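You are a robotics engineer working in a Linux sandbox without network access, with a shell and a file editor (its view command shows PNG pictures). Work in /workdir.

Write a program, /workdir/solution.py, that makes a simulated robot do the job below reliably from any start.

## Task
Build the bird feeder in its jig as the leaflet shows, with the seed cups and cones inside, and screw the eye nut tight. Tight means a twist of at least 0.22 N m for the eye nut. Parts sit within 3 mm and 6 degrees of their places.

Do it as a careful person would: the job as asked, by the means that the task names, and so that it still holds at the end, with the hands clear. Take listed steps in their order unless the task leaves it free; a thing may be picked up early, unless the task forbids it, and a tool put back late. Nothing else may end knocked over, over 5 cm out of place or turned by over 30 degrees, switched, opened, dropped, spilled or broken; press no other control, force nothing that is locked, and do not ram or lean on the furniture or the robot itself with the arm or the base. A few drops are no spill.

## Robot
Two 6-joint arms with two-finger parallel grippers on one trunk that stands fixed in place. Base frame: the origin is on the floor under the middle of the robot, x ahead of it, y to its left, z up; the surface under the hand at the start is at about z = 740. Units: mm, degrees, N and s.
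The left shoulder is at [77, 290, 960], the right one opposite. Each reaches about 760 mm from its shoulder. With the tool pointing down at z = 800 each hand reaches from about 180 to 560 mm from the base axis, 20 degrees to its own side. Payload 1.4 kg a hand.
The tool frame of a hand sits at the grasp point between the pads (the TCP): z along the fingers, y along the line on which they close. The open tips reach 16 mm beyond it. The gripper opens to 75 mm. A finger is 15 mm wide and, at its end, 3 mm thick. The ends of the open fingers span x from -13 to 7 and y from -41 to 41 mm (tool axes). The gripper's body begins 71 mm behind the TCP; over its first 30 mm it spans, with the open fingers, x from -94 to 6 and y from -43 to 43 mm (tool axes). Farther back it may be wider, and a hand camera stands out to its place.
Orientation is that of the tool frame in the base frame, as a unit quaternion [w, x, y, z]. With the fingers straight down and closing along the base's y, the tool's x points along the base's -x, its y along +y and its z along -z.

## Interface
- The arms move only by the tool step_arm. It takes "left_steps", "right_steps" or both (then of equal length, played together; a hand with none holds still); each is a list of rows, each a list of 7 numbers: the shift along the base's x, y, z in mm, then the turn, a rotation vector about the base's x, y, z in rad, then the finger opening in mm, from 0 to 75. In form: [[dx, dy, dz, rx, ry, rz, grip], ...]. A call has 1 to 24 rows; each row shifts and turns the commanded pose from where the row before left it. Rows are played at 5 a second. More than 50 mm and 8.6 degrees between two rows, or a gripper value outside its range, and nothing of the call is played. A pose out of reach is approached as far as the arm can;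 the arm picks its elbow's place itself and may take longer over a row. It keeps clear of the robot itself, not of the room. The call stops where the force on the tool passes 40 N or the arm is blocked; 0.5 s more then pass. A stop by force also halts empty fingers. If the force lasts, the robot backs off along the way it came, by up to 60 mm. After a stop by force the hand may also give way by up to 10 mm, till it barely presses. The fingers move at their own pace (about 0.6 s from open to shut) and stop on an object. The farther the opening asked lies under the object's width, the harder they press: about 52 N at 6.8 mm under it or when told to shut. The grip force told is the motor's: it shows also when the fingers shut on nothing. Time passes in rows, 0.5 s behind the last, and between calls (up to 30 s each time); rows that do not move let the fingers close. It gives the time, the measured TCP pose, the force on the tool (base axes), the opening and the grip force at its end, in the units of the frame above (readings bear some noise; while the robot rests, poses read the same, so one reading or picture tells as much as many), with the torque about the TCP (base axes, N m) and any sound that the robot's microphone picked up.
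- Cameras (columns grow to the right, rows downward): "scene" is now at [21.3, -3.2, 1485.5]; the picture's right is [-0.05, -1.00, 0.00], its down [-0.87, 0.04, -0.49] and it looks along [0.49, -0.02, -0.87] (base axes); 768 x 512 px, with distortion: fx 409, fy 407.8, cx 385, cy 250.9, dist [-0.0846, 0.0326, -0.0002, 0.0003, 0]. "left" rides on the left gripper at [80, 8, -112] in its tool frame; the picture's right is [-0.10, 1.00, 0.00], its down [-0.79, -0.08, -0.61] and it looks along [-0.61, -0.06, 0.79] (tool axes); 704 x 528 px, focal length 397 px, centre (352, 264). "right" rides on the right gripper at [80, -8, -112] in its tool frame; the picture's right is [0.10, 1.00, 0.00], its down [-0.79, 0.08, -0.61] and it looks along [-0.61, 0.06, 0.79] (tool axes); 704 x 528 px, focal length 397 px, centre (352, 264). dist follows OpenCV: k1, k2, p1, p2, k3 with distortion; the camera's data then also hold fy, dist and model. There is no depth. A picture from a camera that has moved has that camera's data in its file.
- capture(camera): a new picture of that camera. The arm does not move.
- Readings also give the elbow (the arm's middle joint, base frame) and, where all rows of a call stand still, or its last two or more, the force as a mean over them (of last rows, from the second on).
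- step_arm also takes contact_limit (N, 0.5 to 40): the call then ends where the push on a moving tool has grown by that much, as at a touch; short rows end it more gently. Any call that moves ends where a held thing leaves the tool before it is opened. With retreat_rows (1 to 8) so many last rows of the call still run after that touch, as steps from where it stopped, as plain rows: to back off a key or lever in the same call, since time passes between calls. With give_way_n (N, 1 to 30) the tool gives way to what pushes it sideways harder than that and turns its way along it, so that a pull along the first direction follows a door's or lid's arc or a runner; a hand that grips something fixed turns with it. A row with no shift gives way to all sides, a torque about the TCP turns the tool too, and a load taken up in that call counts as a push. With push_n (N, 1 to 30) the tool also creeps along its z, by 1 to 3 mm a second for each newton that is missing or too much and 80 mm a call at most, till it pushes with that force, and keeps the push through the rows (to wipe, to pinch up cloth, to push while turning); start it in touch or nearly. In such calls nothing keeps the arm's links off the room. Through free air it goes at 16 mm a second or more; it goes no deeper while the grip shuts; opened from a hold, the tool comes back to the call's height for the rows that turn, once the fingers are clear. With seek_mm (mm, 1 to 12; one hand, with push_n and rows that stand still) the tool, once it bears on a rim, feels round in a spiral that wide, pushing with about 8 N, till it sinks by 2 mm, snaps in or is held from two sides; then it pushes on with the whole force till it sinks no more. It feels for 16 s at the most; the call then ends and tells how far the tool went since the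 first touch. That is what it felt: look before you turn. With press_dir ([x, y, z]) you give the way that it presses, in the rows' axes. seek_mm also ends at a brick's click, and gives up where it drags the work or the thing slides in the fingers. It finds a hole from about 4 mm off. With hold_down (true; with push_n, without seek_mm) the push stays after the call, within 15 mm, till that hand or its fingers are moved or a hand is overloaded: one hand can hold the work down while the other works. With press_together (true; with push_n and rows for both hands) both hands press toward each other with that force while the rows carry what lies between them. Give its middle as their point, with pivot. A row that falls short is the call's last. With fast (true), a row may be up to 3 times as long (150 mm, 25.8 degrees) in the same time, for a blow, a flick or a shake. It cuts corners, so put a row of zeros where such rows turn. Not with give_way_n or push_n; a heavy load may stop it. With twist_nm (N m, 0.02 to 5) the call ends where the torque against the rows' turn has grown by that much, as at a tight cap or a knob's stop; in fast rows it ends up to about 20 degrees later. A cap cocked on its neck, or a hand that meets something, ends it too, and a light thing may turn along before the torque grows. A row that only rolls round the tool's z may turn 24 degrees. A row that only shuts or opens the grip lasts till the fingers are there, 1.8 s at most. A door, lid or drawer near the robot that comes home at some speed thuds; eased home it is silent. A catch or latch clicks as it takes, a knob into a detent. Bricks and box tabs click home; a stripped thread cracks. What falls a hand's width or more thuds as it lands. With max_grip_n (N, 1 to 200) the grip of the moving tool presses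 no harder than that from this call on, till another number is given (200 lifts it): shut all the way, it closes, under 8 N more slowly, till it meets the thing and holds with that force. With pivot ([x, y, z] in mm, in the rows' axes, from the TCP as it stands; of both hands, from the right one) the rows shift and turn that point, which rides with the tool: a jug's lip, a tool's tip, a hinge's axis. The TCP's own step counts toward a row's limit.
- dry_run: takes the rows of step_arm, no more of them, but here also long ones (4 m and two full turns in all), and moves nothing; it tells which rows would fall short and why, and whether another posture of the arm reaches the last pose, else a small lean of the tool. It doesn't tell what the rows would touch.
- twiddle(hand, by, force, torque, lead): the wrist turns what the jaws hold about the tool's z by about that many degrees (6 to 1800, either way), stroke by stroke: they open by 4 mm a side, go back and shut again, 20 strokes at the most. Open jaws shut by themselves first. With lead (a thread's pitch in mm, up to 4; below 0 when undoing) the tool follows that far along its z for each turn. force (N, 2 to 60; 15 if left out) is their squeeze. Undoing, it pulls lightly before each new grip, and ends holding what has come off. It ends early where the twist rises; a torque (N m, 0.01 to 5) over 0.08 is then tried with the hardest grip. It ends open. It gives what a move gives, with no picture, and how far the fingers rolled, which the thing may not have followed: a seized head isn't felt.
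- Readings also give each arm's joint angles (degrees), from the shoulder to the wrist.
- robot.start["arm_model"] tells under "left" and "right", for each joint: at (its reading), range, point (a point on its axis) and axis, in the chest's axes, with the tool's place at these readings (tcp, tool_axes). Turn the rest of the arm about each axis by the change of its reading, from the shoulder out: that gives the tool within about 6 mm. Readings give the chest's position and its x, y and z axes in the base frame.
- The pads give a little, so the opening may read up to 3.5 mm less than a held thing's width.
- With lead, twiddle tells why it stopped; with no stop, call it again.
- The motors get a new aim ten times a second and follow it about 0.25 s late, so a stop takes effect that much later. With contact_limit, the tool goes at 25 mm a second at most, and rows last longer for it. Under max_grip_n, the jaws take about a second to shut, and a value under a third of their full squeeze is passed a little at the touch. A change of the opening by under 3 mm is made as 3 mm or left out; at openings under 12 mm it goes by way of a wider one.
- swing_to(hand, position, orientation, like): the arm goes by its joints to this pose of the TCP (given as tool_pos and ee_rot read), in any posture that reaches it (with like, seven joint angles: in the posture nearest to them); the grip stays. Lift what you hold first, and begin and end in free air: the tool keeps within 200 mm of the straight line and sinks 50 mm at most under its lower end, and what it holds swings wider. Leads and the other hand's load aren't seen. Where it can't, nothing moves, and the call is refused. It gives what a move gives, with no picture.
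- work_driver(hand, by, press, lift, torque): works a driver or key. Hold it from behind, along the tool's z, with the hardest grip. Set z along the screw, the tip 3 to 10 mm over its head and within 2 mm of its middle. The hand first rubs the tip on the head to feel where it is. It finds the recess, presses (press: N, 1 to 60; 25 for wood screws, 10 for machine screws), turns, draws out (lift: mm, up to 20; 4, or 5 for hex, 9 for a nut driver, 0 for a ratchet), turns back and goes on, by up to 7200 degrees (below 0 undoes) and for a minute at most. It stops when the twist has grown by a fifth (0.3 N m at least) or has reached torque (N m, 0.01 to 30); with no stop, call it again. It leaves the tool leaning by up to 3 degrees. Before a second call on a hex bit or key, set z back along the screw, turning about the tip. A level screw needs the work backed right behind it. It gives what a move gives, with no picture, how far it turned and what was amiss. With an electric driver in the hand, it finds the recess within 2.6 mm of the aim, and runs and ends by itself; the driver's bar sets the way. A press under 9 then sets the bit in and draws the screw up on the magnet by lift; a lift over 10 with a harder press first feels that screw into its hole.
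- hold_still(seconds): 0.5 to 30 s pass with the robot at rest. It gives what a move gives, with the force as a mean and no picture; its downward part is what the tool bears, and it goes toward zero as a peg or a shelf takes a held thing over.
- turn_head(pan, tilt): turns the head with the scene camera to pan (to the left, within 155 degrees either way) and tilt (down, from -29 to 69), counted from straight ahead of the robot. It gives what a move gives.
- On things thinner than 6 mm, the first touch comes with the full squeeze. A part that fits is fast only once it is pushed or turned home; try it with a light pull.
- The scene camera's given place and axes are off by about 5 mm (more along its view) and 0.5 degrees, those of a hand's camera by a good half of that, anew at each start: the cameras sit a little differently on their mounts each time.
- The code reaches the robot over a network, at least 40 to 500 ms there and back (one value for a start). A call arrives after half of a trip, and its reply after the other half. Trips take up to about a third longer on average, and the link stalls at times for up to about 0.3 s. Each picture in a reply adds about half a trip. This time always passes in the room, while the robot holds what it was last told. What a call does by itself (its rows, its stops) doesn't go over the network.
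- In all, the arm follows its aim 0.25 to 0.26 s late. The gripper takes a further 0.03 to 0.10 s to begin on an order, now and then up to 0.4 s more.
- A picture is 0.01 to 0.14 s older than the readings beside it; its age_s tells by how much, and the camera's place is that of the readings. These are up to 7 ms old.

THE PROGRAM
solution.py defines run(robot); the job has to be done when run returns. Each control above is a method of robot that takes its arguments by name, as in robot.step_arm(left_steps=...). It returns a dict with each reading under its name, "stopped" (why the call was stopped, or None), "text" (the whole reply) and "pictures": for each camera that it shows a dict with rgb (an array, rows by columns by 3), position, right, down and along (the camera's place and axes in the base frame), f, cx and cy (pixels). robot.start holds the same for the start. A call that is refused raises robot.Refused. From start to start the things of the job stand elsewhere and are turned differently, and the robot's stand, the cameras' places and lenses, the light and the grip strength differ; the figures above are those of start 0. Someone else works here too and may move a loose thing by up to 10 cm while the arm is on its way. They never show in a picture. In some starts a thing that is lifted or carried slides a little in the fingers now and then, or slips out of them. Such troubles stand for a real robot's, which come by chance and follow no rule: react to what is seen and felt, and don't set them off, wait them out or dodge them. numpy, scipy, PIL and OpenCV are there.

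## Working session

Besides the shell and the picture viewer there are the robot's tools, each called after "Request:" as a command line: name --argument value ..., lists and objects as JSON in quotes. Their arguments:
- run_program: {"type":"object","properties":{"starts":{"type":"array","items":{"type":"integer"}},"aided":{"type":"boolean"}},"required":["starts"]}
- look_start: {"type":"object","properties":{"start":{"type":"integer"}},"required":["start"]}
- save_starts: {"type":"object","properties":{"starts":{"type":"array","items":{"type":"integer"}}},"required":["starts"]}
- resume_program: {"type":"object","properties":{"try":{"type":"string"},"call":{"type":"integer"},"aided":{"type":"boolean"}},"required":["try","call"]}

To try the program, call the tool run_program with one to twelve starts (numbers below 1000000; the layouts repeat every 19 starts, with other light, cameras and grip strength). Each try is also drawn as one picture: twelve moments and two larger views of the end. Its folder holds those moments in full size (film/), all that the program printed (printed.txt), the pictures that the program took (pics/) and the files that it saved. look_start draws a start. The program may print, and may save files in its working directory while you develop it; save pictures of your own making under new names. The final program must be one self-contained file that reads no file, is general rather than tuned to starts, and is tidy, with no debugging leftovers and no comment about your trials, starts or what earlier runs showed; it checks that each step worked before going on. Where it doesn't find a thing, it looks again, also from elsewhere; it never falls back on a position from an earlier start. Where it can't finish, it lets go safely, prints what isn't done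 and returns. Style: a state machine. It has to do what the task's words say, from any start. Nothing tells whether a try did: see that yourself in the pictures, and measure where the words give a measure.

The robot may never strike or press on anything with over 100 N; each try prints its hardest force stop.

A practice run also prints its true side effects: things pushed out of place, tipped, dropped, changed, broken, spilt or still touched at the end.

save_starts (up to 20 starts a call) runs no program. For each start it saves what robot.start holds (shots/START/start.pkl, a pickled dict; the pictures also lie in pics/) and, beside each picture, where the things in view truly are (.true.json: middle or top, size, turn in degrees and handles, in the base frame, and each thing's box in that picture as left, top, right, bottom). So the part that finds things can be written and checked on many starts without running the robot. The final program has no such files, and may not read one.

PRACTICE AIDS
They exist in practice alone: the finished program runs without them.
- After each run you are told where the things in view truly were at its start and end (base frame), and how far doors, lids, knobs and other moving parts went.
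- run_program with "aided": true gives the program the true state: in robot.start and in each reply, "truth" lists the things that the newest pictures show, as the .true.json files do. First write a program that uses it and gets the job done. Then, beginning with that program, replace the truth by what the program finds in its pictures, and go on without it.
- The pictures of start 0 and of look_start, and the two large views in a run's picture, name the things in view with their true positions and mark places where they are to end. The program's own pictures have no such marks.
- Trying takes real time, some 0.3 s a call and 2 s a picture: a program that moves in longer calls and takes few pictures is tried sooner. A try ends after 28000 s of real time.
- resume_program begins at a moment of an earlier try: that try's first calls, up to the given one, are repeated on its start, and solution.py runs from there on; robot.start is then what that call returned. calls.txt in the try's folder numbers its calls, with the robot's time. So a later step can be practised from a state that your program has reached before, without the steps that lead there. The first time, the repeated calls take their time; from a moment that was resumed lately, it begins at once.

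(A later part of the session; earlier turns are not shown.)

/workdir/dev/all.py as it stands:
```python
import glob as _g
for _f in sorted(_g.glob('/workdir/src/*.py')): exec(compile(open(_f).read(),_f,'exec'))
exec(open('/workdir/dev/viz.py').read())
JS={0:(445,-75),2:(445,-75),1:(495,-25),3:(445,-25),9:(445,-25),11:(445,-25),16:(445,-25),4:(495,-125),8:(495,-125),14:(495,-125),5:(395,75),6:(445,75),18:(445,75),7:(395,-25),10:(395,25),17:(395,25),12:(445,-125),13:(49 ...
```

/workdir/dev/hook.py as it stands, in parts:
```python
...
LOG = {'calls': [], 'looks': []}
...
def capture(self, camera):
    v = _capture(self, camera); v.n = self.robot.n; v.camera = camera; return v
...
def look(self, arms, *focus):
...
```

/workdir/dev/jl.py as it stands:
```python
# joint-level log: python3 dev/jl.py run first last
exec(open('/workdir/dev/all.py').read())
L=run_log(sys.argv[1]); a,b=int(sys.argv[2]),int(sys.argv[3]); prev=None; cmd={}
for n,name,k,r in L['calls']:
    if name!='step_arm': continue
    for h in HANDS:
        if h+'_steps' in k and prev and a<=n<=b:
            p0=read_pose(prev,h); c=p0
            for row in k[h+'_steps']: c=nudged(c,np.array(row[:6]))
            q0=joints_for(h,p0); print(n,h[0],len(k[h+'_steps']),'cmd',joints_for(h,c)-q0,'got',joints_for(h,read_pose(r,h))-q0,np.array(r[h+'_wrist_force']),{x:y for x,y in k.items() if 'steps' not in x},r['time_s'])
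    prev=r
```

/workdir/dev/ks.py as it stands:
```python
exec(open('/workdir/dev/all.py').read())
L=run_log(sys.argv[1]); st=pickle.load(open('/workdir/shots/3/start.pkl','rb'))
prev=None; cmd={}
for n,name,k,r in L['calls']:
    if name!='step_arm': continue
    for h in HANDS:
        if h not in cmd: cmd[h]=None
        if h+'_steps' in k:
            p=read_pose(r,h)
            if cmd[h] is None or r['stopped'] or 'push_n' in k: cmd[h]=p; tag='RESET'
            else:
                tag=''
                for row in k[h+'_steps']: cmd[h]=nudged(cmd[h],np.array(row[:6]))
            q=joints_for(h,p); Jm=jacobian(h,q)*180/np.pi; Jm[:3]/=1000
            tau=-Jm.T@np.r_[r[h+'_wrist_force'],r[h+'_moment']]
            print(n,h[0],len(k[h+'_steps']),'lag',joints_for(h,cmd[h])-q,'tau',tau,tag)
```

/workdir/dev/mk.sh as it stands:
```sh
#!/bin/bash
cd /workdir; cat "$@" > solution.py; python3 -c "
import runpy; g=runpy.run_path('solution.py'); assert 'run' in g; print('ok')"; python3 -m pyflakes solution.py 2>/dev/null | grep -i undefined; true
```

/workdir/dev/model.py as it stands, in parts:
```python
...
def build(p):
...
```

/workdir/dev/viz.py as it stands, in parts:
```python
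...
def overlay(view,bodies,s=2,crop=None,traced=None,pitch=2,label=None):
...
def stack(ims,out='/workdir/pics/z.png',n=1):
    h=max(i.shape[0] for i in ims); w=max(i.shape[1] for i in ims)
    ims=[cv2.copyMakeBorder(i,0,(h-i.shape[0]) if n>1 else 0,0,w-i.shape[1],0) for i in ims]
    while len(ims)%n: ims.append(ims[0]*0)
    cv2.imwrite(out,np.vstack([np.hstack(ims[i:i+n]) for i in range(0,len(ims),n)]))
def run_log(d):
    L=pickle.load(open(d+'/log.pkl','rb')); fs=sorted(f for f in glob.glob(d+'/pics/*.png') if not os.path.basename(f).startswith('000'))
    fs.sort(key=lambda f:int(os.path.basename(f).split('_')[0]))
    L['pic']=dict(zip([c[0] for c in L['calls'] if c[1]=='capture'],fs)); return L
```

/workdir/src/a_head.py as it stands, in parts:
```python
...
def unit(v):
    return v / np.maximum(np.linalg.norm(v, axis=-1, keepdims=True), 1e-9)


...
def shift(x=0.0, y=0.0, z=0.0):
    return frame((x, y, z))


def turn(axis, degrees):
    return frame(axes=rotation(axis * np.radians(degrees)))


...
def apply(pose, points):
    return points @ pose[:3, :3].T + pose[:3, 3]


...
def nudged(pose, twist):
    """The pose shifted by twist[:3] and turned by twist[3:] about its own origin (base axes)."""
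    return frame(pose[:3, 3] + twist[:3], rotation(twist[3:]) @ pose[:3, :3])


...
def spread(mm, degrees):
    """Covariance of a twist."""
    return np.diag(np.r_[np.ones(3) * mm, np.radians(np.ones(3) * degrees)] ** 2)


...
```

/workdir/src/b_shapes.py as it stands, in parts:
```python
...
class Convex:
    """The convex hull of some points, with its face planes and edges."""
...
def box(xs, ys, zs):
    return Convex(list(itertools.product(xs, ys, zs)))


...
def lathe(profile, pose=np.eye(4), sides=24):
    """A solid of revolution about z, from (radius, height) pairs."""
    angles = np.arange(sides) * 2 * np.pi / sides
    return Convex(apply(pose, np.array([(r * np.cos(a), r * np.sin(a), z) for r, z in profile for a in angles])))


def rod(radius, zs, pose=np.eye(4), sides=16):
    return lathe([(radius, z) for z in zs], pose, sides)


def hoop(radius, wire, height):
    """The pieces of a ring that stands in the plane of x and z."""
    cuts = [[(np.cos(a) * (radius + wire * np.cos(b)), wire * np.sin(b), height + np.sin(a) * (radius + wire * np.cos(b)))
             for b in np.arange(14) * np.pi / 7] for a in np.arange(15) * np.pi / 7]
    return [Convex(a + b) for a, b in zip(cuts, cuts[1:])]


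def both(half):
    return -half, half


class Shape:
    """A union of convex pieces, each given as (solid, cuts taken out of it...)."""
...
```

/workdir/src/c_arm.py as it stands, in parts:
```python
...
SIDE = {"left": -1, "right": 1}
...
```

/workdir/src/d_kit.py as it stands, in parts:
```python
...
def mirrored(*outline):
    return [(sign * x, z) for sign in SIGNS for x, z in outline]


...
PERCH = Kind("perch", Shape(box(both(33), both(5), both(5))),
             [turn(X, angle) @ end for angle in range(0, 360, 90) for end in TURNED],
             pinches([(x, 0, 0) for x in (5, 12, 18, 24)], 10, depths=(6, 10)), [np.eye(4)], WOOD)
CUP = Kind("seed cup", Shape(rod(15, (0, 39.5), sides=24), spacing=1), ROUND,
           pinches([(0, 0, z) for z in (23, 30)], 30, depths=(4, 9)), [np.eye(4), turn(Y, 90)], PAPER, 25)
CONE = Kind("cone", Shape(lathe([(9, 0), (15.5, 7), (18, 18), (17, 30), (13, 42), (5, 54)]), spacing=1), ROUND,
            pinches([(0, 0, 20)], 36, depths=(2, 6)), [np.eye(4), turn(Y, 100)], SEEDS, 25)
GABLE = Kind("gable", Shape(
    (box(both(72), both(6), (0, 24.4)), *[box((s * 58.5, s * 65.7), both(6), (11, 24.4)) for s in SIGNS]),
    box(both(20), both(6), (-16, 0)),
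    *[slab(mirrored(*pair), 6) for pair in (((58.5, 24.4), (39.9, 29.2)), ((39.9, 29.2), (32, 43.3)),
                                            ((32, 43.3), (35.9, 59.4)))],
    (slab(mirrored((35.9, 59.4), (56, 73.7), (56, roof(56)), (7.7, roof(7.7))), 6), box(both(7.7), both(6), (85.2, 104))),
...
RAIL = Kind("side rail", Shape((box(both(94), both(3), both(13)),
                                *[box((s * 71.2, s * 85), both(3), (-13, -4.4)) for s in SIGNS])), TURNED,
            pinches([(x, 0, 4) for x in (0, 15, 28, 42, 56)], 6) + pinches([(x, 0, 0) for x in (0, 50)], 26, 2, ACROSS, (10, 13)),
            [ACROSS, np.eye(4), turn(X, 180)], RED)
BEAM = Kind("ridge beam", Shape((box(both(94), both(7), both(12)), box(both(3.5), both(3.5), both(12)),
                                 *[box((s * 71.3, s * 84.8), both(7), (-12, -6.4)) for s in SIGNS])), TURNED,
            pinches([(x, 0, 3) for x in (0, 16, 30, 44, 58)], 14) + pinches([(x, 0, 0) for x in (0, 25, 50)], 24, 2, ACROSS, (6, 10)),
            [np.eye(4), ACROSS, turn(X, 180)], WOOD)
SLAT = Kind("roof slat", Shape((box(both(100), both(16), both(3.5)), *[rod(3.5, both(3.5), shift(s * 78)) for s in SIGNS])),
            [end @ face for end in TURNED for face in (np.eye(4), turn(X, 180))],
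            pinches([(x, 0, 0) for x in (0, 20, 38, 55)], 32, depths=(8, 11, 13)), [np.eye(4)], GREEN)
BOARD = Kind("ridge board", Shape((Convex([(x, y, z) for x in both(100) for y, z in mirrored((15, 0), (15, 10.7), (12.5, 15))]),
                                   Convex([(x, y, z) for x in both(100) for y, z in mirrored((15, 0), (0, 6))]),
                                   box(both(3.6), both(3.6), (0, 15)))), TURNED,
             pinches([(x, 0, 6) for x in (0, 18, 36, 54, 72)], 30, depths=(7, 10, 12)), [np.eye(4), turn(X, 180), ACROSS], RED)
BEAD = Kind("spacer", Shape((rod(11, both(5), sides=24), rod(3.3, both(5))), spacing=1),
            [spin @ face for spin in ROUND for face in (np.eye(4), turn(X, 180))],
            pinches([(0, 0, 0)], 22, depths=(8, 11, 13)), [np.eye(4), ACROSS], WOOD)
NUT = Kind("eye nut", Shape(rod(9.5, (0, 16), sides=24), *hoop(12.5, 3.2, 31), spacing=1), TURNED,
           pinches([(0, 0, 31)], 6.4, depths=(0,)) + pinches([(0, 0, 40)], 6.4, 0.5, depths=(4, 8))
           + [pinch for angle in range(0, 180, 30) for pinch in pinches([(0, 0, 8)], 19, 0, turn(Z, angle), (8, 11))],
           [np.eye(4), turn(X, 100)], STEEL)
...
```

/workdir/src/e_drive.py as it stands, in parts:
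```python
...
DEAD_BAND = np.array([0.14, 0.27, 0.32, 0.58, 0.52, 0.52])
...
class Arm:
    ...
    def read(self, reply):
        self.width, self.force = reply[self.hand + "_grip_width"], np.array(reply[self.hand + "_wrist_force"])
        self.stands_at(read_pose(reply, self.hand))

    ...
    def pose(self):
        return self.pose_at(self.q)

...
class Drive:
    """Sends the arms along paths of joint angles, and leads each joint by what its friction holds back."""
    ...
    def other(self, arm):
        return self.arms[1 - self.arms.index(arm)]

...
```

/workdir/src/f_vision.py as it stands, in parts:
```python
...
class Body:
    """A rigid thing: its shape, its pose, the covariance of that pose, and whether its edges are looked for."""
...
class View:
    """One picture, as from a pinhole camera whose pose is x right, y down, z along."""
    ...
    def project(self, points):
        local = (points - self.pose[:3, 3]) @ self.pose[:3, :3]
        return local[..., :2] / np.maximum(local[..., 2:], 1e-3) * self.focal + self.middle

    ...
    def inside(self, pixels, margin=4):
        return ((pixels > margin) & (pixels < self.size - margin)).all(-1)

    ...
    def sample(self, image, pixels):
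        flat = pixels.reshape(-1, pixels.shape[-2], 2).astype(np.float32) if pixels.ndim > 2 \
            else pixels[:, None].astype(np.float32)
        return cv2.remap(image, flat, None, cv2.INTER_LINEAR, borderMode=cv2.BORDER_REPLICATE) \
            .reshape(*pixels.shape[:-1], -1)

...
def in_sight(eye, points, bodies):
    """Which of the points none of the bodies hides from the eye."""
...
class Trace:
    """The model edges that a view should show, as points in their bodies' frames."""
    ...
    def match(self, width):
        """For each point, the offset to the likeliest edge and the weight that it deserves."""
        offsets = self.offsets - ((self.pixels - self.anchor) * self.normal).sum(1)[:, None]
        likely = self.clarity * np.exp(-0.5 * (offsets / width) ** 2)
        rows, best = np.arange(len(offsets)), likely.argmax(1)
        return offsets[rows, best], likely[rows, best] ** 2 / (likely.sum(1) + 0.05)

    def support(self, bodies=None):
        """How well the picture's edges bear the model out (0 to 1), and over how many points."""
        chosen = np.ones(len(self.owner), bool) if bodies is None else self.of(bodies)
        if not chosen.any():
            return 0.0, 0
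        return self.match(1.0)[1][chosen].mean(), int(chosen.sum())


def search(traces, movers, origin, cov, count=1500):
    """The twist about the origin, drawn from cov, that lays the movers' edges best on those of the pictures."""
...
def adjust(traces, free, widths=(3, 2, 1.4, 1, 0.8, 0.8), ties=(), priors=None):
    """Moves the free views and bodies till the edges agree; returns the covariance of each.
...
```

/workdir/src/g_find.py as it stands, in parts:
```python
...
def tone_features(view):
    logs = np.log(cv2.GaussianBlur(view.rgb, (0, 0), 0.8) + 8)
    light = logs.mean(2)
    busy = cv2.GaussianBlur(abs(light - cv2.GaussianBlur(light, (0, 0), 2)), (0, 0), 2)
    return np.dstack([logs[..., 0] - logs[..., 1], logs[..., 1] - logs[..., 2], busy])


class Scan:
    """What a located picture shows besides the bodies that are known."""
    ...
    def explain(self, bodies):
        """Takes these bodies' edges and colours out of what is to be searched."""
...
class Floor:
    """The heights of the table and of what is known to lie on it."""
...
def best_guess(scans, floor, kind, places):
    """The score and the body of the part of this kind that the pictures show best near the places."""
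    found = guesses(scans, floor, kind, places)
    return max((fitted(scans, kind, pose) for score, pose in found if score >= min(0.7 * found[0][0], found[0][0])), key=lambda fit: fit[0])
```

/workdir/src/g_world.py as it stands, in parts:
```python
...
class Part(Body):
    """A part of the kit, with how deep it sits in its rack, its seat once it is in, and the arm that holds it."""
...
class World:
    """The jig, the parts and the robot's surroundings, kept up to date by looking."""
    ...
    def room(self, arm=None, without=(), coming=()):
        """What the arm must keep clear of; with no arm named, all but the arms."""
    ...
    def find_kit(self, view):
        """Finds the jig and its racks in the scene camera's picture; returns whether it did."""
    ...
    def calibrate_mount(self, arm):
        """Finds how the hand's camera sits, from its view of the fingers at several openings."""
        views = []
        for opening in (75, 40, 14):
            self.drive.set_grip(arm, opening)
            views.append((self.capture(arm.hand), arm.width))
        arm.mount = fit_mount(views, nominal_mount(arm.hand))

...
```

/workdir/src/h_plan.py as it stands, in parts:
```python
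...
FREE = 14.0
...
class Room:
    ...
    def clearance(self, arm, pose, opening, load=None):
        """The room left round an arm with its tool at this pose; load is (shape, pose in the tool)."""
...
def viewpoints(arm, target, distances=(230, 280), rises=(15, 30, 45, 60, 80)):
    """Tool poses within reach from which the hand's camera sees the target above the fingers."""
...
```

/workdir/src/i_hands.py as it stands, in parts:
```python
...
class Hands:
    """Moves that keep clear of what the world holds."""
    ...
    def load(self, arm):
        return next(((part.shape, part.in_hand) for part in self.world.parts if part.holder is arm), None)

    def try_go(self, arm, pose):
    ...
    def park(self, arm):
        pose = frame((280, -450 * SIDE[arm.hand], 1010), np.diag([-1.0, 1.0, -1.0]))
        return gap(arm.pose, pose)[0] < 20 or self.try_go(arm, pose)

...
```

```bash
cd /workdir
cat > dev/x6.py <<'E'
def survey_pose(target):
    x = 0.5 * target[0] + 110
    tilt = np.degrees(np.arctan2(target[0] - x + 95, 380)) - 20
    return shift(x, target[1], 980) @ turn(Y, 180 - tilt)
def scan_of(w,v):
    bodies=w.bodies(); p=apply(w.kit,np.array([[x,y,-29.5] for x in range(-180,140,20) for y in range(-400,400,20)]))
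    ok=in_sight(v.pose[:3,3],p,bodies)&v.inside(v.project(p))
    s=Scan(v,np.median(v.sample(tone_features(v),v.project(p[ok])),0)*np.float32((1,1,0))); s.explain(bodies); return s
def main(robot):
    d=Drive(robot); w=World(robot,d); h=Hands(d,w)
    for a in d.arms: h.park(a)
    v=w.capture('scene'); print(w.find_kit(v),w.kit[:3,3]); LOG['scene']=(v.n,v.pose,w.kit); scans=[scan_of(w,v)]
    for a in d.arms: w.calibrate_mount(a)
    for a in d.arms:
        for x in (-110,100):
            if h.try_go(a,survey_pose(apply(w.kit,np.array([x,-SIDE[a.hand]*280,0])))): w.look([a]); scans.append(scan_of(w,w.last[0][a]))
    places=apply(w.kit,np.array([[x,y,0] for x in range(-215,150,5) for y in range(-560,560,5)]))
    for kind in (BOARD,CONE,CONE,BEAM,CUP,CUP,NUT,BEAD):
        s,b=best_guess(scans,Floor(w.kit,w.fixtures+w.parts),kind,places); print(kind.name,round(s,1),b.pose[:3,3])
        w.parts.append(Part(kind.shape,b.pose,b.cov,False,kind=kind))
        for sc in scans: sc.explain([b])
    LOG['close']=[]
    for part in [w.parts[k] for k in (12,13,16,18,19)]:
        c=apply(part.pose,part.shape.centre); a=d.arms[int(c[1]<0)]; h.park(d.other(a))
        long=part.shape.radius>50
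        P=viewpoints(a,c+(part.pose[:3,0]*np.sign(-part.pose[0,0])*70 if long else 0),(190,),(20,35,50,75)); room=w.room(a); dirs=[]
        P=np.array([p for p in P if room.clearance(a,p,14)>=FREE]); S=unit((P@a.mount)[:,:3,3]-c)
        for k in range(4):
            sc=(S[:,2] if k==0 else -np.max(S@np.array(dirs).T,axis=1)); i=sc.argmax(); dirs.append(S[i])
            if h.try_go(a,P[i]): w.look([a]); v=w.last[0][a]; LOG['close'].append((part.kind.name,part.pose,v.n,v.pose))
E
dev/mk.sh src/*.py dev/hook.py dev/x6.py
```

```text
ok
```

Request:
run_program --starts '[41,45]'

```text
start 41: the program ran to its end; ended at 232 s after 82 calls; force stops 0; side effects: none; picture: runs/017_start41/film.png
truly, at the start (base frame, mm): feeder gable middle [485.0, -175.0, 811.0], turned 0.0 degrees; feeder gable middle [485.0, -225.0, 811.0], turned 0.0 degrees; side rail middle [485.0, -280.0, 771.0], turned 0.0 degrees; side rail middle [485.0, -330.0, 771.0], turned 0.0 degrees; ridge beam middle [465.0, -425.0, 760.0], turned 162.0 degrees; roof slat middle [485.0, 117.0, 759.0], turned 0.0 degrees; roof slat middle [485.0, 177.0, 759.0], turned 0.0 degrees; roof slat middle [485.0, 237.0, 759.0], turned 0.0 degrees; roof slat middle [485.0, 297.0, 759.0], turned 0.0 degrees; ridge board middle [518.0, 428.0, 753.0], turned 89.0 degrees; perch middle [317.0, 117.0, 761.0], turned -90.0 degrees; perch middle [317.0, 159.0, 761.0], turned -90.0 degrees; perch middle [317.0, 201.0, 761.0], turned -90.0 degrees; perch middle [317.0, 243.0, 761.0], turned -90.0 degrees; seed cup middle [444.0, 458.0, 760.0], turned 61.0 degrees; seeded cone middle [354.0, -159.0, 775.0], turned 61.0 degrees
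truly, at the end (base frame, mm): feeder gable middle [485.0, -175.0, 811.0], turned 0.0 degrees; feeder gable middle [485.0, -225.0, 811.0], turned 0.0 degrees; side rail middle [485.0, -280.0, 771.0], turned 0.0 degrees; side rail middle [485.0, -330.0, 771.0], turned 0.0 degrees; ridge beam middle [465.0, -425.0, 760.0], turned 162.0 degrees; roof slat middle [485.0, 117.0, 759.0], turned 0.0 degrees; roof slat middle [485.0, 177.0, 759.0], turned 0.0 degrees; roof slat middle [485.0, 237.0, 759.0], turned 0.0 degrees; roof slat middle [485.0, 297.0, 759.0], turned 0.0 degrees; ridge board middle [518.0, 428.0, 753.0], turned 89.0 degrees; perch middle [318.0, 117.0, 761.0], turned -90.0 degrees; perch middle [318.0, 159.0, 761.0], turned -90.0 degrees; perch middle [318.0, 201.0, 761.0], turned -90.0 degrees; perch middle [318.0, 243.0, 761.0], turned -90.0 degrees; seed cup middle [444.0, 458.0, 760.0], turned 61.0 degrees; seeded cone middle [385.0, -227.0, 775.0], turned 54.0 degrees
True [457.85 -21.84 778.  ]
   look l#17 d14.3/3.54 s0.78(1244) 0.2s
   look l#19 d1.5/0.24 s0.86(1140) 0.1s
   look r#21 d14.1/1.97 s0.79(938) 0.3s
   look r#23 d0.9/0.39 s0.77(1352) 0.2s
ridge board 5.8 [527.1  433.17 758.17]
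cone 3.2 [ 367.04 -155.78  745.83]
cone 3.1 [326.25 -74.54 746.11]
ridge beam 5.0 [ 481.3  -423.64  758.65]
seed cup 3.2 [455.14 461.69 737.38]
seed cup 2.7 [311.71  28.45 745.71]
eye nut 1.4 [ 297.69 -407.61  759.8 ]
spacer 2.4 [ 315.31 -456.9   745.37]
   look l#26 d3.2/0.42 s0.84(774) 0.2s
   look l#29 d1.6/0.22 s0.86(266) 0.1s
   look l#31 d1.1/0.65 s0.78(1249) 0.1s
   look l#34 d2.0/0.44 s0.76(436) 0.2s
   look r#37 d2.1/0.29 s0.73(993) 0.1s
   look r#40 d3.8/0.71 s0.72(1250) 0.1s
   look r#43 d7.3/1.19 s0.68(822) 0.1s
   look r#46 d1.3/0.34 s0.73(1261) 0.1s
   look l#50 d0.4/0.29 s0.42(56) 0.0s
   look l#52 d0.5/0.26 s0.00(0) 0.0s
   look l#55 d4.2/0.43 s0.79(538) 0.1s
   look l#58 d0.5/0.61 s0.85(262) 0.2s
   look r#61 d0.9/0.49 s0.87(489) 0.1s
   look r#64 d1.2/0.45 s0.81(129) 0.1s
   look r#67 d5.6/1.34 s0.63(825) 0.1s
   look r#70 d1.8/1.10 s0.88(73) 0.1s
   look r#73 d1.3/0.25 s0.76(237) 0.1s
   look r#76 d1.1/0.54 s0.91(37) 0.0s
   look r#79 d4.8/1.31 s0.67(760) 0.2s
   [81] OUT OF REACH
   look r#82 d0.9/0.23 s0.00(0) 0.0s

start 45: the program ran to its end; ended at 183 s after 72 calls; force stops 0; side effects: none; picture: runs/017_start45/film.png
truly, at the start (base frame, mm): feeder gable middle [435.0, -175.0, 811.0], turned 0.0 degrees; feeder gable middle [435.0, -225.0, 811.0], turned 0.0 degrees; side rail middle [435.0, -280.0, 771.0], turned 0.0 degrees; side rail middle [435.0, -330.0, 771.0], turned 0.0 degrees; ridge beam middle [415.0, -430.0, 760.0], turned -28.0 degrees; roof slat middle [435.0, 117.0, 759.0], turned 0.0 degrees; roof slat middle [435.0, 177.0, 759.0], turned 0.0 degrees; roof slat middle [435.0, 237.0, 759.0], turned 0.0 degrees; roof slat middle [435.0, 297.0, 759.0], turned 0.0 degrees; ridge board middle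 [332.0, 449.0, 748.0], turned -178.0 degrees; perch middle [267.0, 117.0, 761.0], turned -90.0 degrees; perch middle [267.0, 159.0, 761.0], turned -90.0 degrees; perch middle [267.0, 201.0, 761.0], turned -90.0 degrees; perch middle [267.0, 243.0, 761.0], turned -90.0 degrees; seed cup middle [189.0, 348.0, 760.0], turned 17.0 degrees; seeded cone middle [207.0, -416.0, 775.0], turned 2.0 degrees
truly, at the end (base frame, mm): feeder gable middle [435.0, -175.0, 811.0], turned 0.0 degrees; feeder gable middle [435.0, -225.0, 811.0], turned 0.0 degrees; side rail middle [435.0, -280.0, 771.0], turned 0.0 degrees; side rail middle [435.0, -330.0, 771.0], turned 0.0 degrees; ridge beam middle [415.0, -430.0, 760.0], turned -28.0 degrees; roof slat middle [435.0, 117.0, 759.0], turned 0.0 degrees; roof slat middle [435.0, 177.0, 759.0], turned 0.0 degrees; roof slat middle [435.0, 237.0, 759.0], turned 0.0 degrees; roof slat middle [435.0, 297.0, 759.0], turned 0.0 degrees; ridge board middle [332.0, 449.0, 748.0], turned -178.0 degrees; perch middle [267.0, 117.0, 761.0], turned -90.0 degrees; perch middle [267.0, 159.0, 761.0], turned -90.0 degrees; perch middle [267.0, 201.0, 761.0], turned -90.0 degrees; perch middle [267.0, 243.0, 761.0], turned -90.0 degrees; seed cup middle [189.0, 348.0, 760.0], turned 17.0 degrees; seeded cone middle [207.0, -416.0, 775.0], turned 2.0 degrees
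True [386.14 -23.07 778.  ]
   look l#17 d11.6/4.05 s0.78(1503) 0.2s
   look l#19 d2.1/0.34 s0.87(1069) 0.2s
   look r#21 d9.5/2.59 s0.74(1184) 0.3s
   look r#23 d1.2/0.32 s0.78(1363) 0.2s
ridge board 4.5 [324.51 449.26 755.42]
cone 3.1 [ 264.58 -105.99  746.56]
cone 2.1 [ 198.79 -413.06  747.29]
ridge beam 5.0 [ 404.75 -428.12  761.26]
seed cup 3.3 [326.51 373.05 746.92]
seed cup 0.3 [529.92 -45.18 762.67]
eye nut 1.7 [548.29  22.69 774.68]
spacer 3.8 [ 270.29 -279.82  754.49]
   look l#26 d2.6/0.75 s0.85(173) 0.1s
   look l#28 d5.4/0.24 s0.68(1019) 0.1s
   [30] OUT OF REACH
   look l#31 d1.4/0.51 s0.89(224) 0.1s
   look l#33 d0.7/0.25 s0.00(0) 0.0s
   look r#36 d1.8/0.92 s0.87(771) 0.1s
   look r#38 d1.3/0.23 s0.76(964) 0.2s
   look r#40 d1.6/0.54 s0.90(248) 0.1s
   look r#42 d0.9/0.37 s0.84(526) 0.1s
   look l#47 d1.7/0.44 s0.80(146) 0.1s
   look l#49 d2.5/0.45 s0.87(278) 0.2s
   look l#52 d1.0/0.38 s0.77(1296) 0.1s
   look l#54 d2.1/0.62 s0.82(453) 0.2s
   look l#56 d2.4/0.50 s0.81(418) 0.1s
   look l#58 d2.5/0.73 s0.86(168) 0.1s
   look l#60 d3.2/0.51 s0.77(481) 0.1s
   look l#62 d1.3/0.17 s0.79(426) 0.1s
   look r#65 d0.8/0.30 s0.76(712) 0.1s
   look r#67 d2.7/0.95 s0.67(973) 0.1s
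   look r#70 d1.7/0.68 s0.78(411) 0.1s
   look r#72 d1.6/0.44 s0.76(672) 0.1s
```

```bash
cd /workdir && cat > dev/t20.py <<'E'
exec(open('/workdir/dev/all.py').read())
K={k.name:k for k in (PERCH, CUP, CONE, GABLE, RAIL, BEAM, SLAT, BOARD, BEAD, NUT)}
def closeups(run):
    L=run_log(run); out=[]
    for name,pose,n,vp in L['close']:
        v=View(load(L['pic'][n])); v.pose=vp; out.append((name,pose,v))
    return out
def crop(v,c,r,size=300,bodies=()):
    px=v.project(c).astype(int); r=int(r*v.focal[0]/np.linalg.norm(c-v.pose[:3,3])); x0,y0=np.clip(px-r,0,v.size-2*r)
    return cv2.resize(overlay(v,list(bodies) or [Body(NUT.shape,shift(0,0,-5000))],int(size/(2*r))+1,(x0,y0,x0+2*r,y0+2*r),None,3),(size,size),interpolation=cv2.INTER_AREA)
if __name__=='__main__':
  ims=[]
  for run in ('runs/017_start41','runs/017_start45'):
    for name,pose,v in closeups(run):
        k=K[name]; c=apply(pose,k.shape.centre)
        if name=='ridge board': c=c+pose[:3,0]*np.sign(-pose[0,0])*80
        if 'start45' in run and name in('eye nut',): continue
        ims.append(crop(v,c,min(k.shape.radius*1.3,40),200))
  stack(ims,'pics/z.png',8)
E
python3 dev/t20.py
```

```text
(no output)
```

View /workdir/pics/z.png

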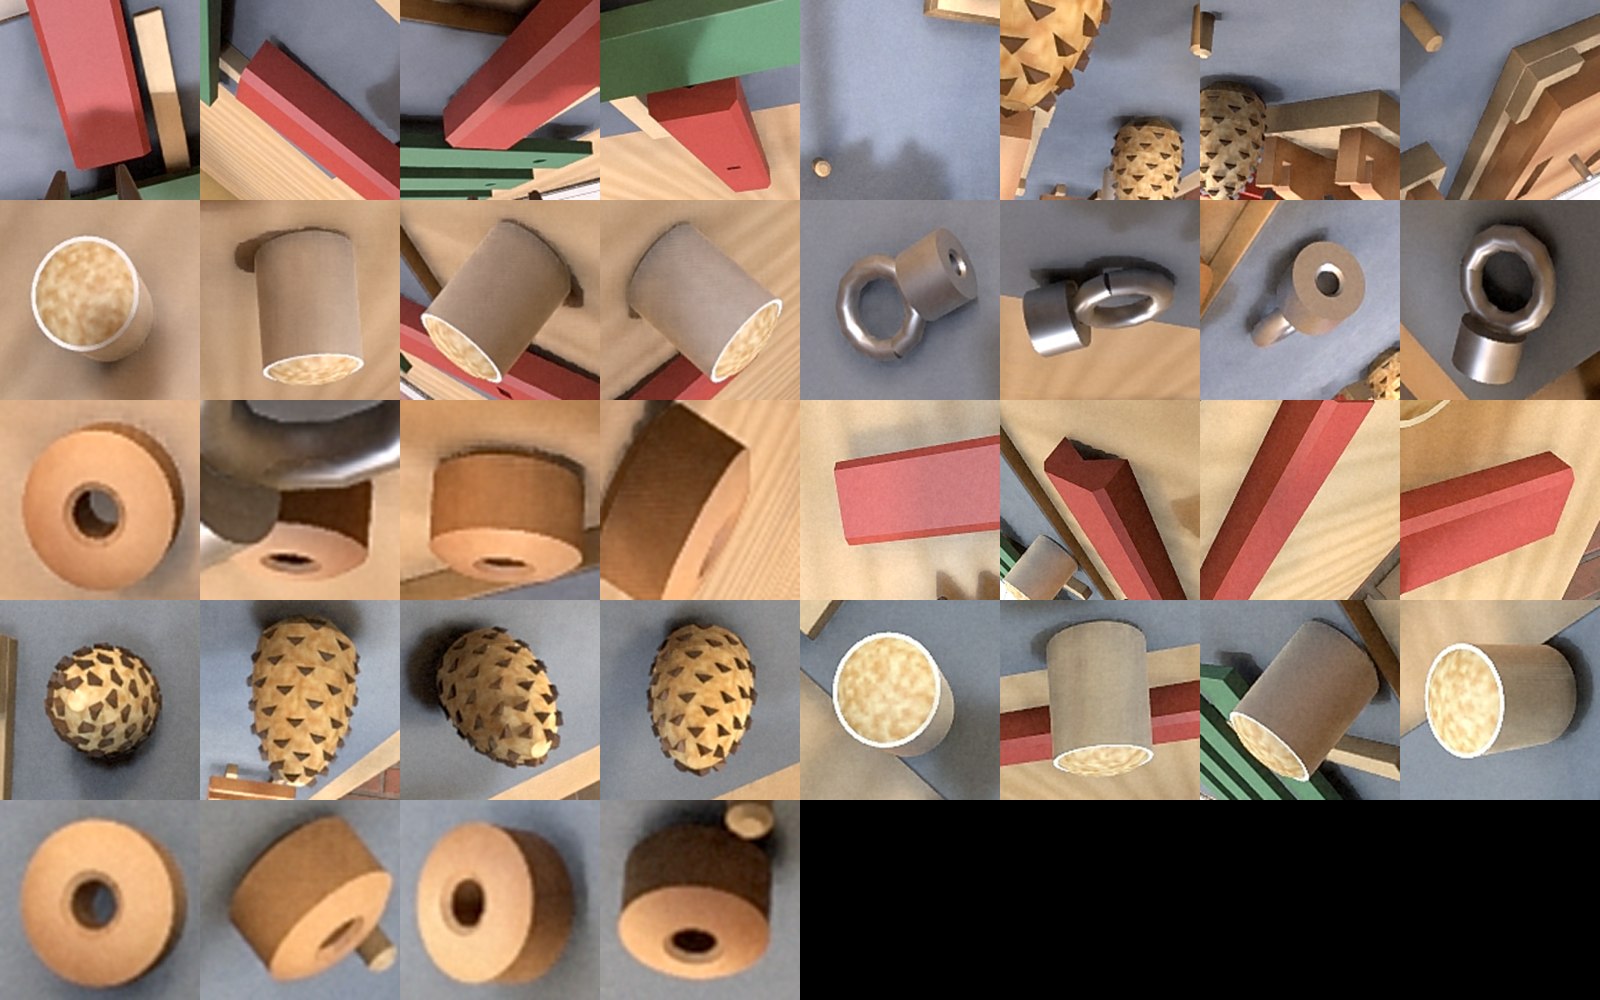

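```bash
cd /workdir && cat > dev/t21.py <<'E'
__name__='x'; exec(open('/workdir/dev/t20.py').read())
from scipy.optimize import minimize
def hoop12(radius, wire, height, off=0):
    cuts = [[(np.cos(a) * (radius + wire * np.cos(b)), wire * np.sin(b), height + np.sin(a) * (radius + wire * np.cos(b)))
             for b in np.arange(14) * np.pi / 7] for a in np.arange(15) * np.pi / 7]
    return [Convex(a + b) for a, b in zip(cuts, cuts[1:])]
B={'eye nut':(lambda p:Shape((rod(p[0],(0,p[1]),sides=24),rod(p[5],(0,6))),*hoop(p[2],p[3],p[4]),spacing=1),[9,14,11.5,3.2,27,3]),
 'spacer':(lambda p:Shape((rod(p[0],both(p[1]),sides=24),rod(p[2],both(p[1]))),spacing=1),[11,6,3.5]),
 'seed cup':(lambda p:Shape(lathe([(p[0],0),(p[1],p[2])]),spacing=1),[15,15,40]),
 'ridge board':(lambda p:Shape((Convex([(x,y,z) for x in both(100) for y,z in mirrored((p[0],0),(p[0],p[1]),(p[2],p[3]))]),Convex([(x,y,z) for x in both(100) for y,z in mirrored((p[0],0),(0,p[4]))]),box(both(p[5]),both(p[5]),(0,p[3])))),[15,11.5,12.5,15,6,3.6])}
name=sys.argv[1]; build,p=B[name]; p=np.array(p,float); sets=[]
for run in ('runs/017_start41','runs/017_start45'):
    c=[(pose,v) for n,pose,v in closeups(run) if n==name]
    if name=='eye nut' and '45' in run: continue
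    pose=c[0][0]; vs=[v for _,v in c]
    if name=='ridge board' and pose[2,2]<0: pose=pose@shift(z=15)@turn(X,180)
    for v in vs: v.cov=spread(.8,.2); v.p0=v.pose
    b=Body(build(p),pose,spread(5,10))
    if name=='eye nut':
        best=[]; ctr=apply(pose,NUT.shape.centre)
        for t in range(0,360,30):
          for a in (105,120,135,150):
            b.pose=shift(*ctr)@turn(Z,t)@turn(Y,a)@shift(*-b.shape.centre); tr=[Trace(v,[b],pitch=2) for v in vs]
            b.pose=nudged(b.pose,search(tr,[b],b.pose[:3,3],spread(4,7),400)); tr=[Trace(v,[b],pitch=2) for v in vs]; adjust(tr,[b]); best.append((np.mean([x.support()[0] for x in tr]),b.pose))
        s,b.pose=max(best,key=lambda x:x[0]); print(s)
    sets.append([b,vs])
def ev(p,keep=False):
    S=build(p); tot=[]
    for b,vs in sets:
        b.shape=S; save=[b.pose]+[v.pose for v in vs]; pri={b:b.pose,**{v:v.p0 for v in vs}}
        for wd in ((3,2,1.4),(1.4,1,1))[not keep:]:
            tr=[Trace(v,[b],pitch=1.5) for v in vs]; adjust(tr,[b,*vs],wd,priors=pri)
        tot+=[np.mean(t.match(.8)[1]) for t in tr if len(t.owner)]
        if not keep:
            for o,q in zip([b,*vs],save): o.pose=q
    return np.mean(tot)
for st in (.7,.5,.3,.2,.1):
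    ev(p,True); cur=ev(p)
    for i in range(len(p)):
        for s in (1,-1):
            while True:
                q=p.copy(); q[i]+=s*st; e=ev(q)
                if e<=cur+1e-4: break
                p,cur=q,e
    print(p,round(cur,3),flush=True)
ev(p,True); ims=[]
for b,vs in sets:
    print(b.pose[:3,3],b.pose[:3,2],b.pose[:3,1],'low',apply(b.pose,b.shape.corners)[:,2].min())
    for v in vs: ims.append(crop(v,apply(b.pose,b.shape.centre)+(b.pose[:3,0]*np.sign(-b.pose[0,0])*80 if name=='ridge board' else 0),min(b.shape.radius*1.3,40),200,[b]))
stack(ims,'pics/z_%s.png'%name[-3:],8)
E
(python3 dev/t21.py "eye nut" > /tmp/a.txt 2>&1 &  for k in spacer "seed cup" "ridge board"; do python3 dev/t21.py "$k"; done; wait; cat /tmp/a.txt); python3 -c "
import cv2,numpy as np
cv2.imwrite('/workdir/pics/z.png',np.vstack([cv2.imread('/workdir/pics/z_%s.png'%k) for k in('nut','cer','cup','ard')]))"
```

```text
[11.   5.3  3.5] 0.621
[11.   5.3  3. ] 0.642
[11.3  5.   3. ] 0.66
[11.1  5.   3. ] 0.675
[11.1  5.1  3.1] 0.684
[ 314.22 -457.19  746.82] [-0.02 -0.01  1.  ] [-0.54  0.84 -0.  ] low 741.4393871776515
[ 269.39 -279.68  754.55] [-0. -0.  1.] [0.91 0.41 0.01] low 749.3855328173547
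[15.  15.  40.7] 0.577
[15.  15.  39.7] 0.614
[14.7 15.3 39.7] 0.639
[15.1 15.3 39.7] 0.656
[15.1 15.3 39.7] 0.655
[455.63 462.86 736.04] [-0.01 -0.01  1.  ] [-0.26 -0.97 -0.02] low 735.7505343806276
[327.   373.31 744.97] [-0.01 -0.    1.  ] [ 0.62 -0.79  0.  ] low 744.859330631942
[14.3  8.7 13.2 15.7  7.4  3.6] 0.603
[13.8  8.7 13.2 15.7  6.4  2.6] 0.643
[13.8  8.7 13.2 15.7  6.1  2.3] 0.649
[13.8  8.1 13.2 15.7  6.1  2.3] 0.65
[13.9  7.6 13.2 15.7  6.2  2.3] 0.654
[527.24 431.52 746.77] [-0.13  0.06  0.99] [ 0.99 -0.01  0.13] low 739.2245414570102
[323.41 452.04 741.01] [ 0.   -0.02  1.  ] [-0.03  1.    0.02] low 740.720770388658
0.30912673254000766
[ 9.7 14.  12.2  2.5 25.6  3.7] 0.356
[10.2 14.5 12.2  2.5 24.6  4.2] 0.416
[10.5 14.2 11.9  2.5 24.6  4.5] 0.488
[10.5 14.2 11.9  2.5 24.6  4.3] 0.495
[10.5 14.3 11.9  2.5 24.6  4.4] 0.502
[ 302.35 -414.11  762.16] [ 0.82  0.52 -0.25] [-0.57  0.67 -0.48] low 743.2139236957635
```

View /workdir/pics/z.png

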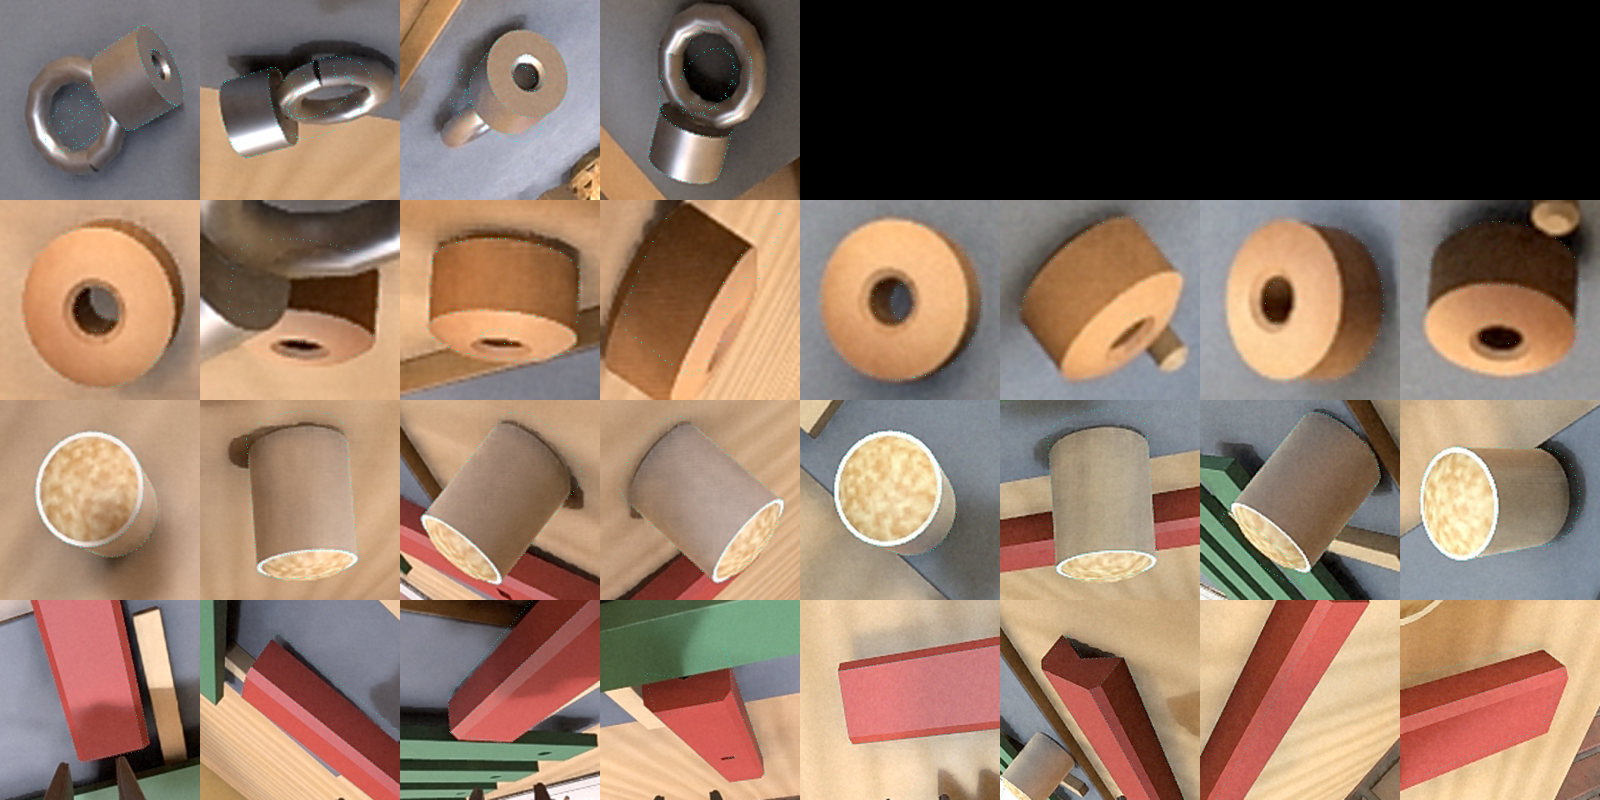

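```bash
cd /workdir && python3 - <<'E'
p='dev/t20.py'; s=open(p).read()
a=s.index('def crop'); b=s.index("if __name__")
s=s[:a]+'''def crop(v,c,r,size=300,bodies=(),pitch=3):
    px=v.project(c).astype(int); r=min(int(r*v.focal[0]/np.linalg.norm(c-v.pose[:3,3])),255); x0,y0=np.clip(px-r,0,v.size-2*r)
    im=v.rgb[y0:y0+2*r,x0:x0+2*r,::-1]; im=((im/np.percentile(im,99.5)).clip(0,1)**.8*255).astype(np.uint8)
    im=cv2.resize(im,(size,size),interpolation=cv2.INTER_CUBIC)
    if bodies:
        for p in Trace(v,list(bodies),[b for b in bodies if b.traced],pitch).pixels: cv2.circle(im,tuple((((p-(x0,y0)+.5)*size/2/r-.5)*16).round().astype(int)),16,(255,255,0),-1,cv2.LINE_AA,4)
    return im
'''+s[b:]
open(p,'w').write(s)
p='dev/t21.py'; s=open(p).read()
s=s.replace("[9,14,11.5,3.2,27,3]","[10.3,14,13,3.5,29,3.3]").replace("spread(4,7),400","spread(4,4),400").replace("range(0,360,30)","range(0,360,15)").replace("40),200,[b])","40),300,[b])").replace("[15,11.5,12.5,15,6,3.6]","[15,11,13,15,6,3.6]")
s=s.replace("name[-3:],8)","name[-3:],4)")
open(p,'w').write(s)
E
(python3 dev/t21.py "eye nut" > /tmp/a.txt 2>&1 &  for k in "seed cup" "ridge board"; do python3 dev/t21.py "$k"|tail -3; done; wait; cat /tmp/a.txt); python3 -c "
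import cv2,numpy as np
cv2.imwrite('/workdir/pics/z.png',np.vstack([cv2.imread('/workdir/pics/z_%s.png'%k)[-300:] for k in('nut','cup','ard')]))"
```

```text
[15.1 15.3 39.7] 0.655
[455.63 462.86 736.04] [-0.01 -0.01  1.  ] [-0.26 -0.97 -0.02] low 735.7505343806276
[327.   373.31 744.97] [-0.01 -0.    1.  ] [ 0.62 -0.79  0.  ] low 744.859330631942
[13.8  5.8 13.  15.5  6.   0.1] 0.659
[13.8  5.2 13.  15.5  5.7  0.1] 0.66
[14.   4.8 13.  15.7  5.9  0.1] 0.659
0.4144449885827489
[10.3 14.  13.   3.5 29.   4. ] 0.422
[10.3 14.  13.   3.5 29.   4.5] 0.423
[10.3 14.  13.   3.8 29.   4.2] 0.427
[10.5 14.2 12.8  3.8 29.2  4.4] 0.45
[10.5 14.2 12.8  3.9 29.3  4.4] 0.454
[ 302.06 -414.03  762.04] [ 0.83  0.5  -0.26] [-0.53  0.85 -0.03] low 738.1586047937376Traceback (most recent call last):
  File "/workdir/dev/t21.py", line 42, in <module>
    q=p.copy(); q[i]+=s*st; e=ev(q)
                              ~~^^^
  File "/workdir/dev/t21.py", line 28, in ev
    S=build(p); tot=[]
  File "/workdir/dev/t21.py", line 10, in <lambda>
    'ridge board':(lambda p:Shape((Convex([(x,y,z) for x in both(100) for y,z in mirrored((p[0],0),(p[0],p[1]),(p[2],p[3]))]),Convex([(x,y,z) for x in both(100) for y,z in mirrored((p[0],0),(0,p[4]))]),box(both(p[5]),both(p[5]),(0,p[3])))),[15,11,13,15,6,3.6])}
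                                                                                                                                                                                                          ~~~^^^^^^^^^^^^^^^^^^^^^^^^^^^^^^^^
  File "/workdir/src/b_shapes.py", line 33, in box
    return Convex(list(itertools.product(xs, ys, zs)))
  File "/workdir/src/b_shapes.py", line 8, in __init__
    hull = ConvexHull(np.asarray(points, float))
  File "scipy/spatial/_qhull.pyx", line 2492, in scipy.spatial._qhull.ConvexHull.__init__
  File "scipy/spatial/_qhull.pyx", line 356, in scipy.spatial._qhull._Qhull.__init__
scipy.spatial._qhull.QhullError: QH6154 Qhull precision error: Initial simplex is flat (facet 2 is coplanar with the interior point)

While executing:  | qhull i Qt
Options selected for Qhull 2020.2.r 2020/08/31:
  run-id 816943446  incidence  Qtriangulate  _pre-merge  _zero-centrum
  _max-width 16  Error-roundoff 1.4e-14  _one-merge 9.8e-14
  _near-inside 4.9e-13  Visible-distance 2.8e-14  U-max-coplanar 2.8e-14
  Width-outside 5.6e-14  _wide-facet 1.7e-13  _maxoutside 1.1e-13

The input to qhull appears to be less than 3 dimensional, or a
computation has overflowed.

Qhull could not construct a clearly convex simplex from points:
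- p1(v4): -3.1e-16 -3.1e-16    16
- p2(v3): -3.1e-16 3.1e-16     0
- p4(v2): 3.1e-16 -3.1e-16     0
- p0(v1): -3.1e-16 -3.1e-16     0

The center point is coplanar with a facet, or a vertex is coplanar
with a neighboring facet.  The maximum round off error for
computing distances is 1.4e-14.  The center point, facets and distances
to the center point are as follows:

center point -1.527e-16 -1.527e-16    3.925

facet p2 p4 p0 distance= -3.9
facet p1 p4 p0 distance= -1.5e-16
facet p1 p2 p0 distance= -1.5e-16
facet p1 p2 p4 distance= -1.1e-16

These points either have a maximum or minimum x-coordinate, or
they maximize the determinant for k coordinates.  Trial points
are first selected from points that maximize a coordinate.

The min and max coordinates for each dimension are:
  0:  -3.053e-16  3.053e-16  difference= 6.106e-16
  1:  -3.053e-16  3.053e-16  difference= 6.106e-16
  2:         0      15.7  difference= 15.7

If the input should be full dimensional, you have several options that
may determine an initial simplex:
  - use 'QJ'  to joggle the input and make it full dimensional
  - use 'QbB' to scale the points to the unit cube
  - use 'QR0' to randomly rotate the input for different maximum points
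  - use 'Qs'  to search all points for the initial simplex
  - use 'En'  to specify a maximum roundoff error less than 1.4e-14.
  - trace execution with 'T3' to see the determinant for each point.

If the input is lower dimensional:
  - use 'QJ' to joggle the input and make it full dimensional
  - use 'Qbk:0Bk:0' to delete coordinate k from the input.  You should
    pick the coordinate with the least range.  The hull will have the
    correct topology.
  - determine the flat containing the points, rotate the points
    into a coordinate plane, and delete the other coordinates.
  - add one or more points to make the input full dimensional.

Traceback (most recent call last):
  File "<string>", line 3, in <module>
    cv2.imwrite('/workdir/pics/z.png',np.vstack([cv2.imread('/workdir/pics/z_%s.png'%k)[-300:] for k in('nut','cup','ard')]))
                                      ~~~~~~~~~^^^^^^^^^^^^^^^^^^^^^^^^^^^^^^^^^^^^^^^^^^^^^^^^^^^^^^^^^^^^^^^^^^^^^^^^^^^^^
ValueError: all the input array dimensions except for the concatenation axis must match exactly, but along dimension 1, the array at index 0 has size 1200 and the array at index 2 has size 1600
```

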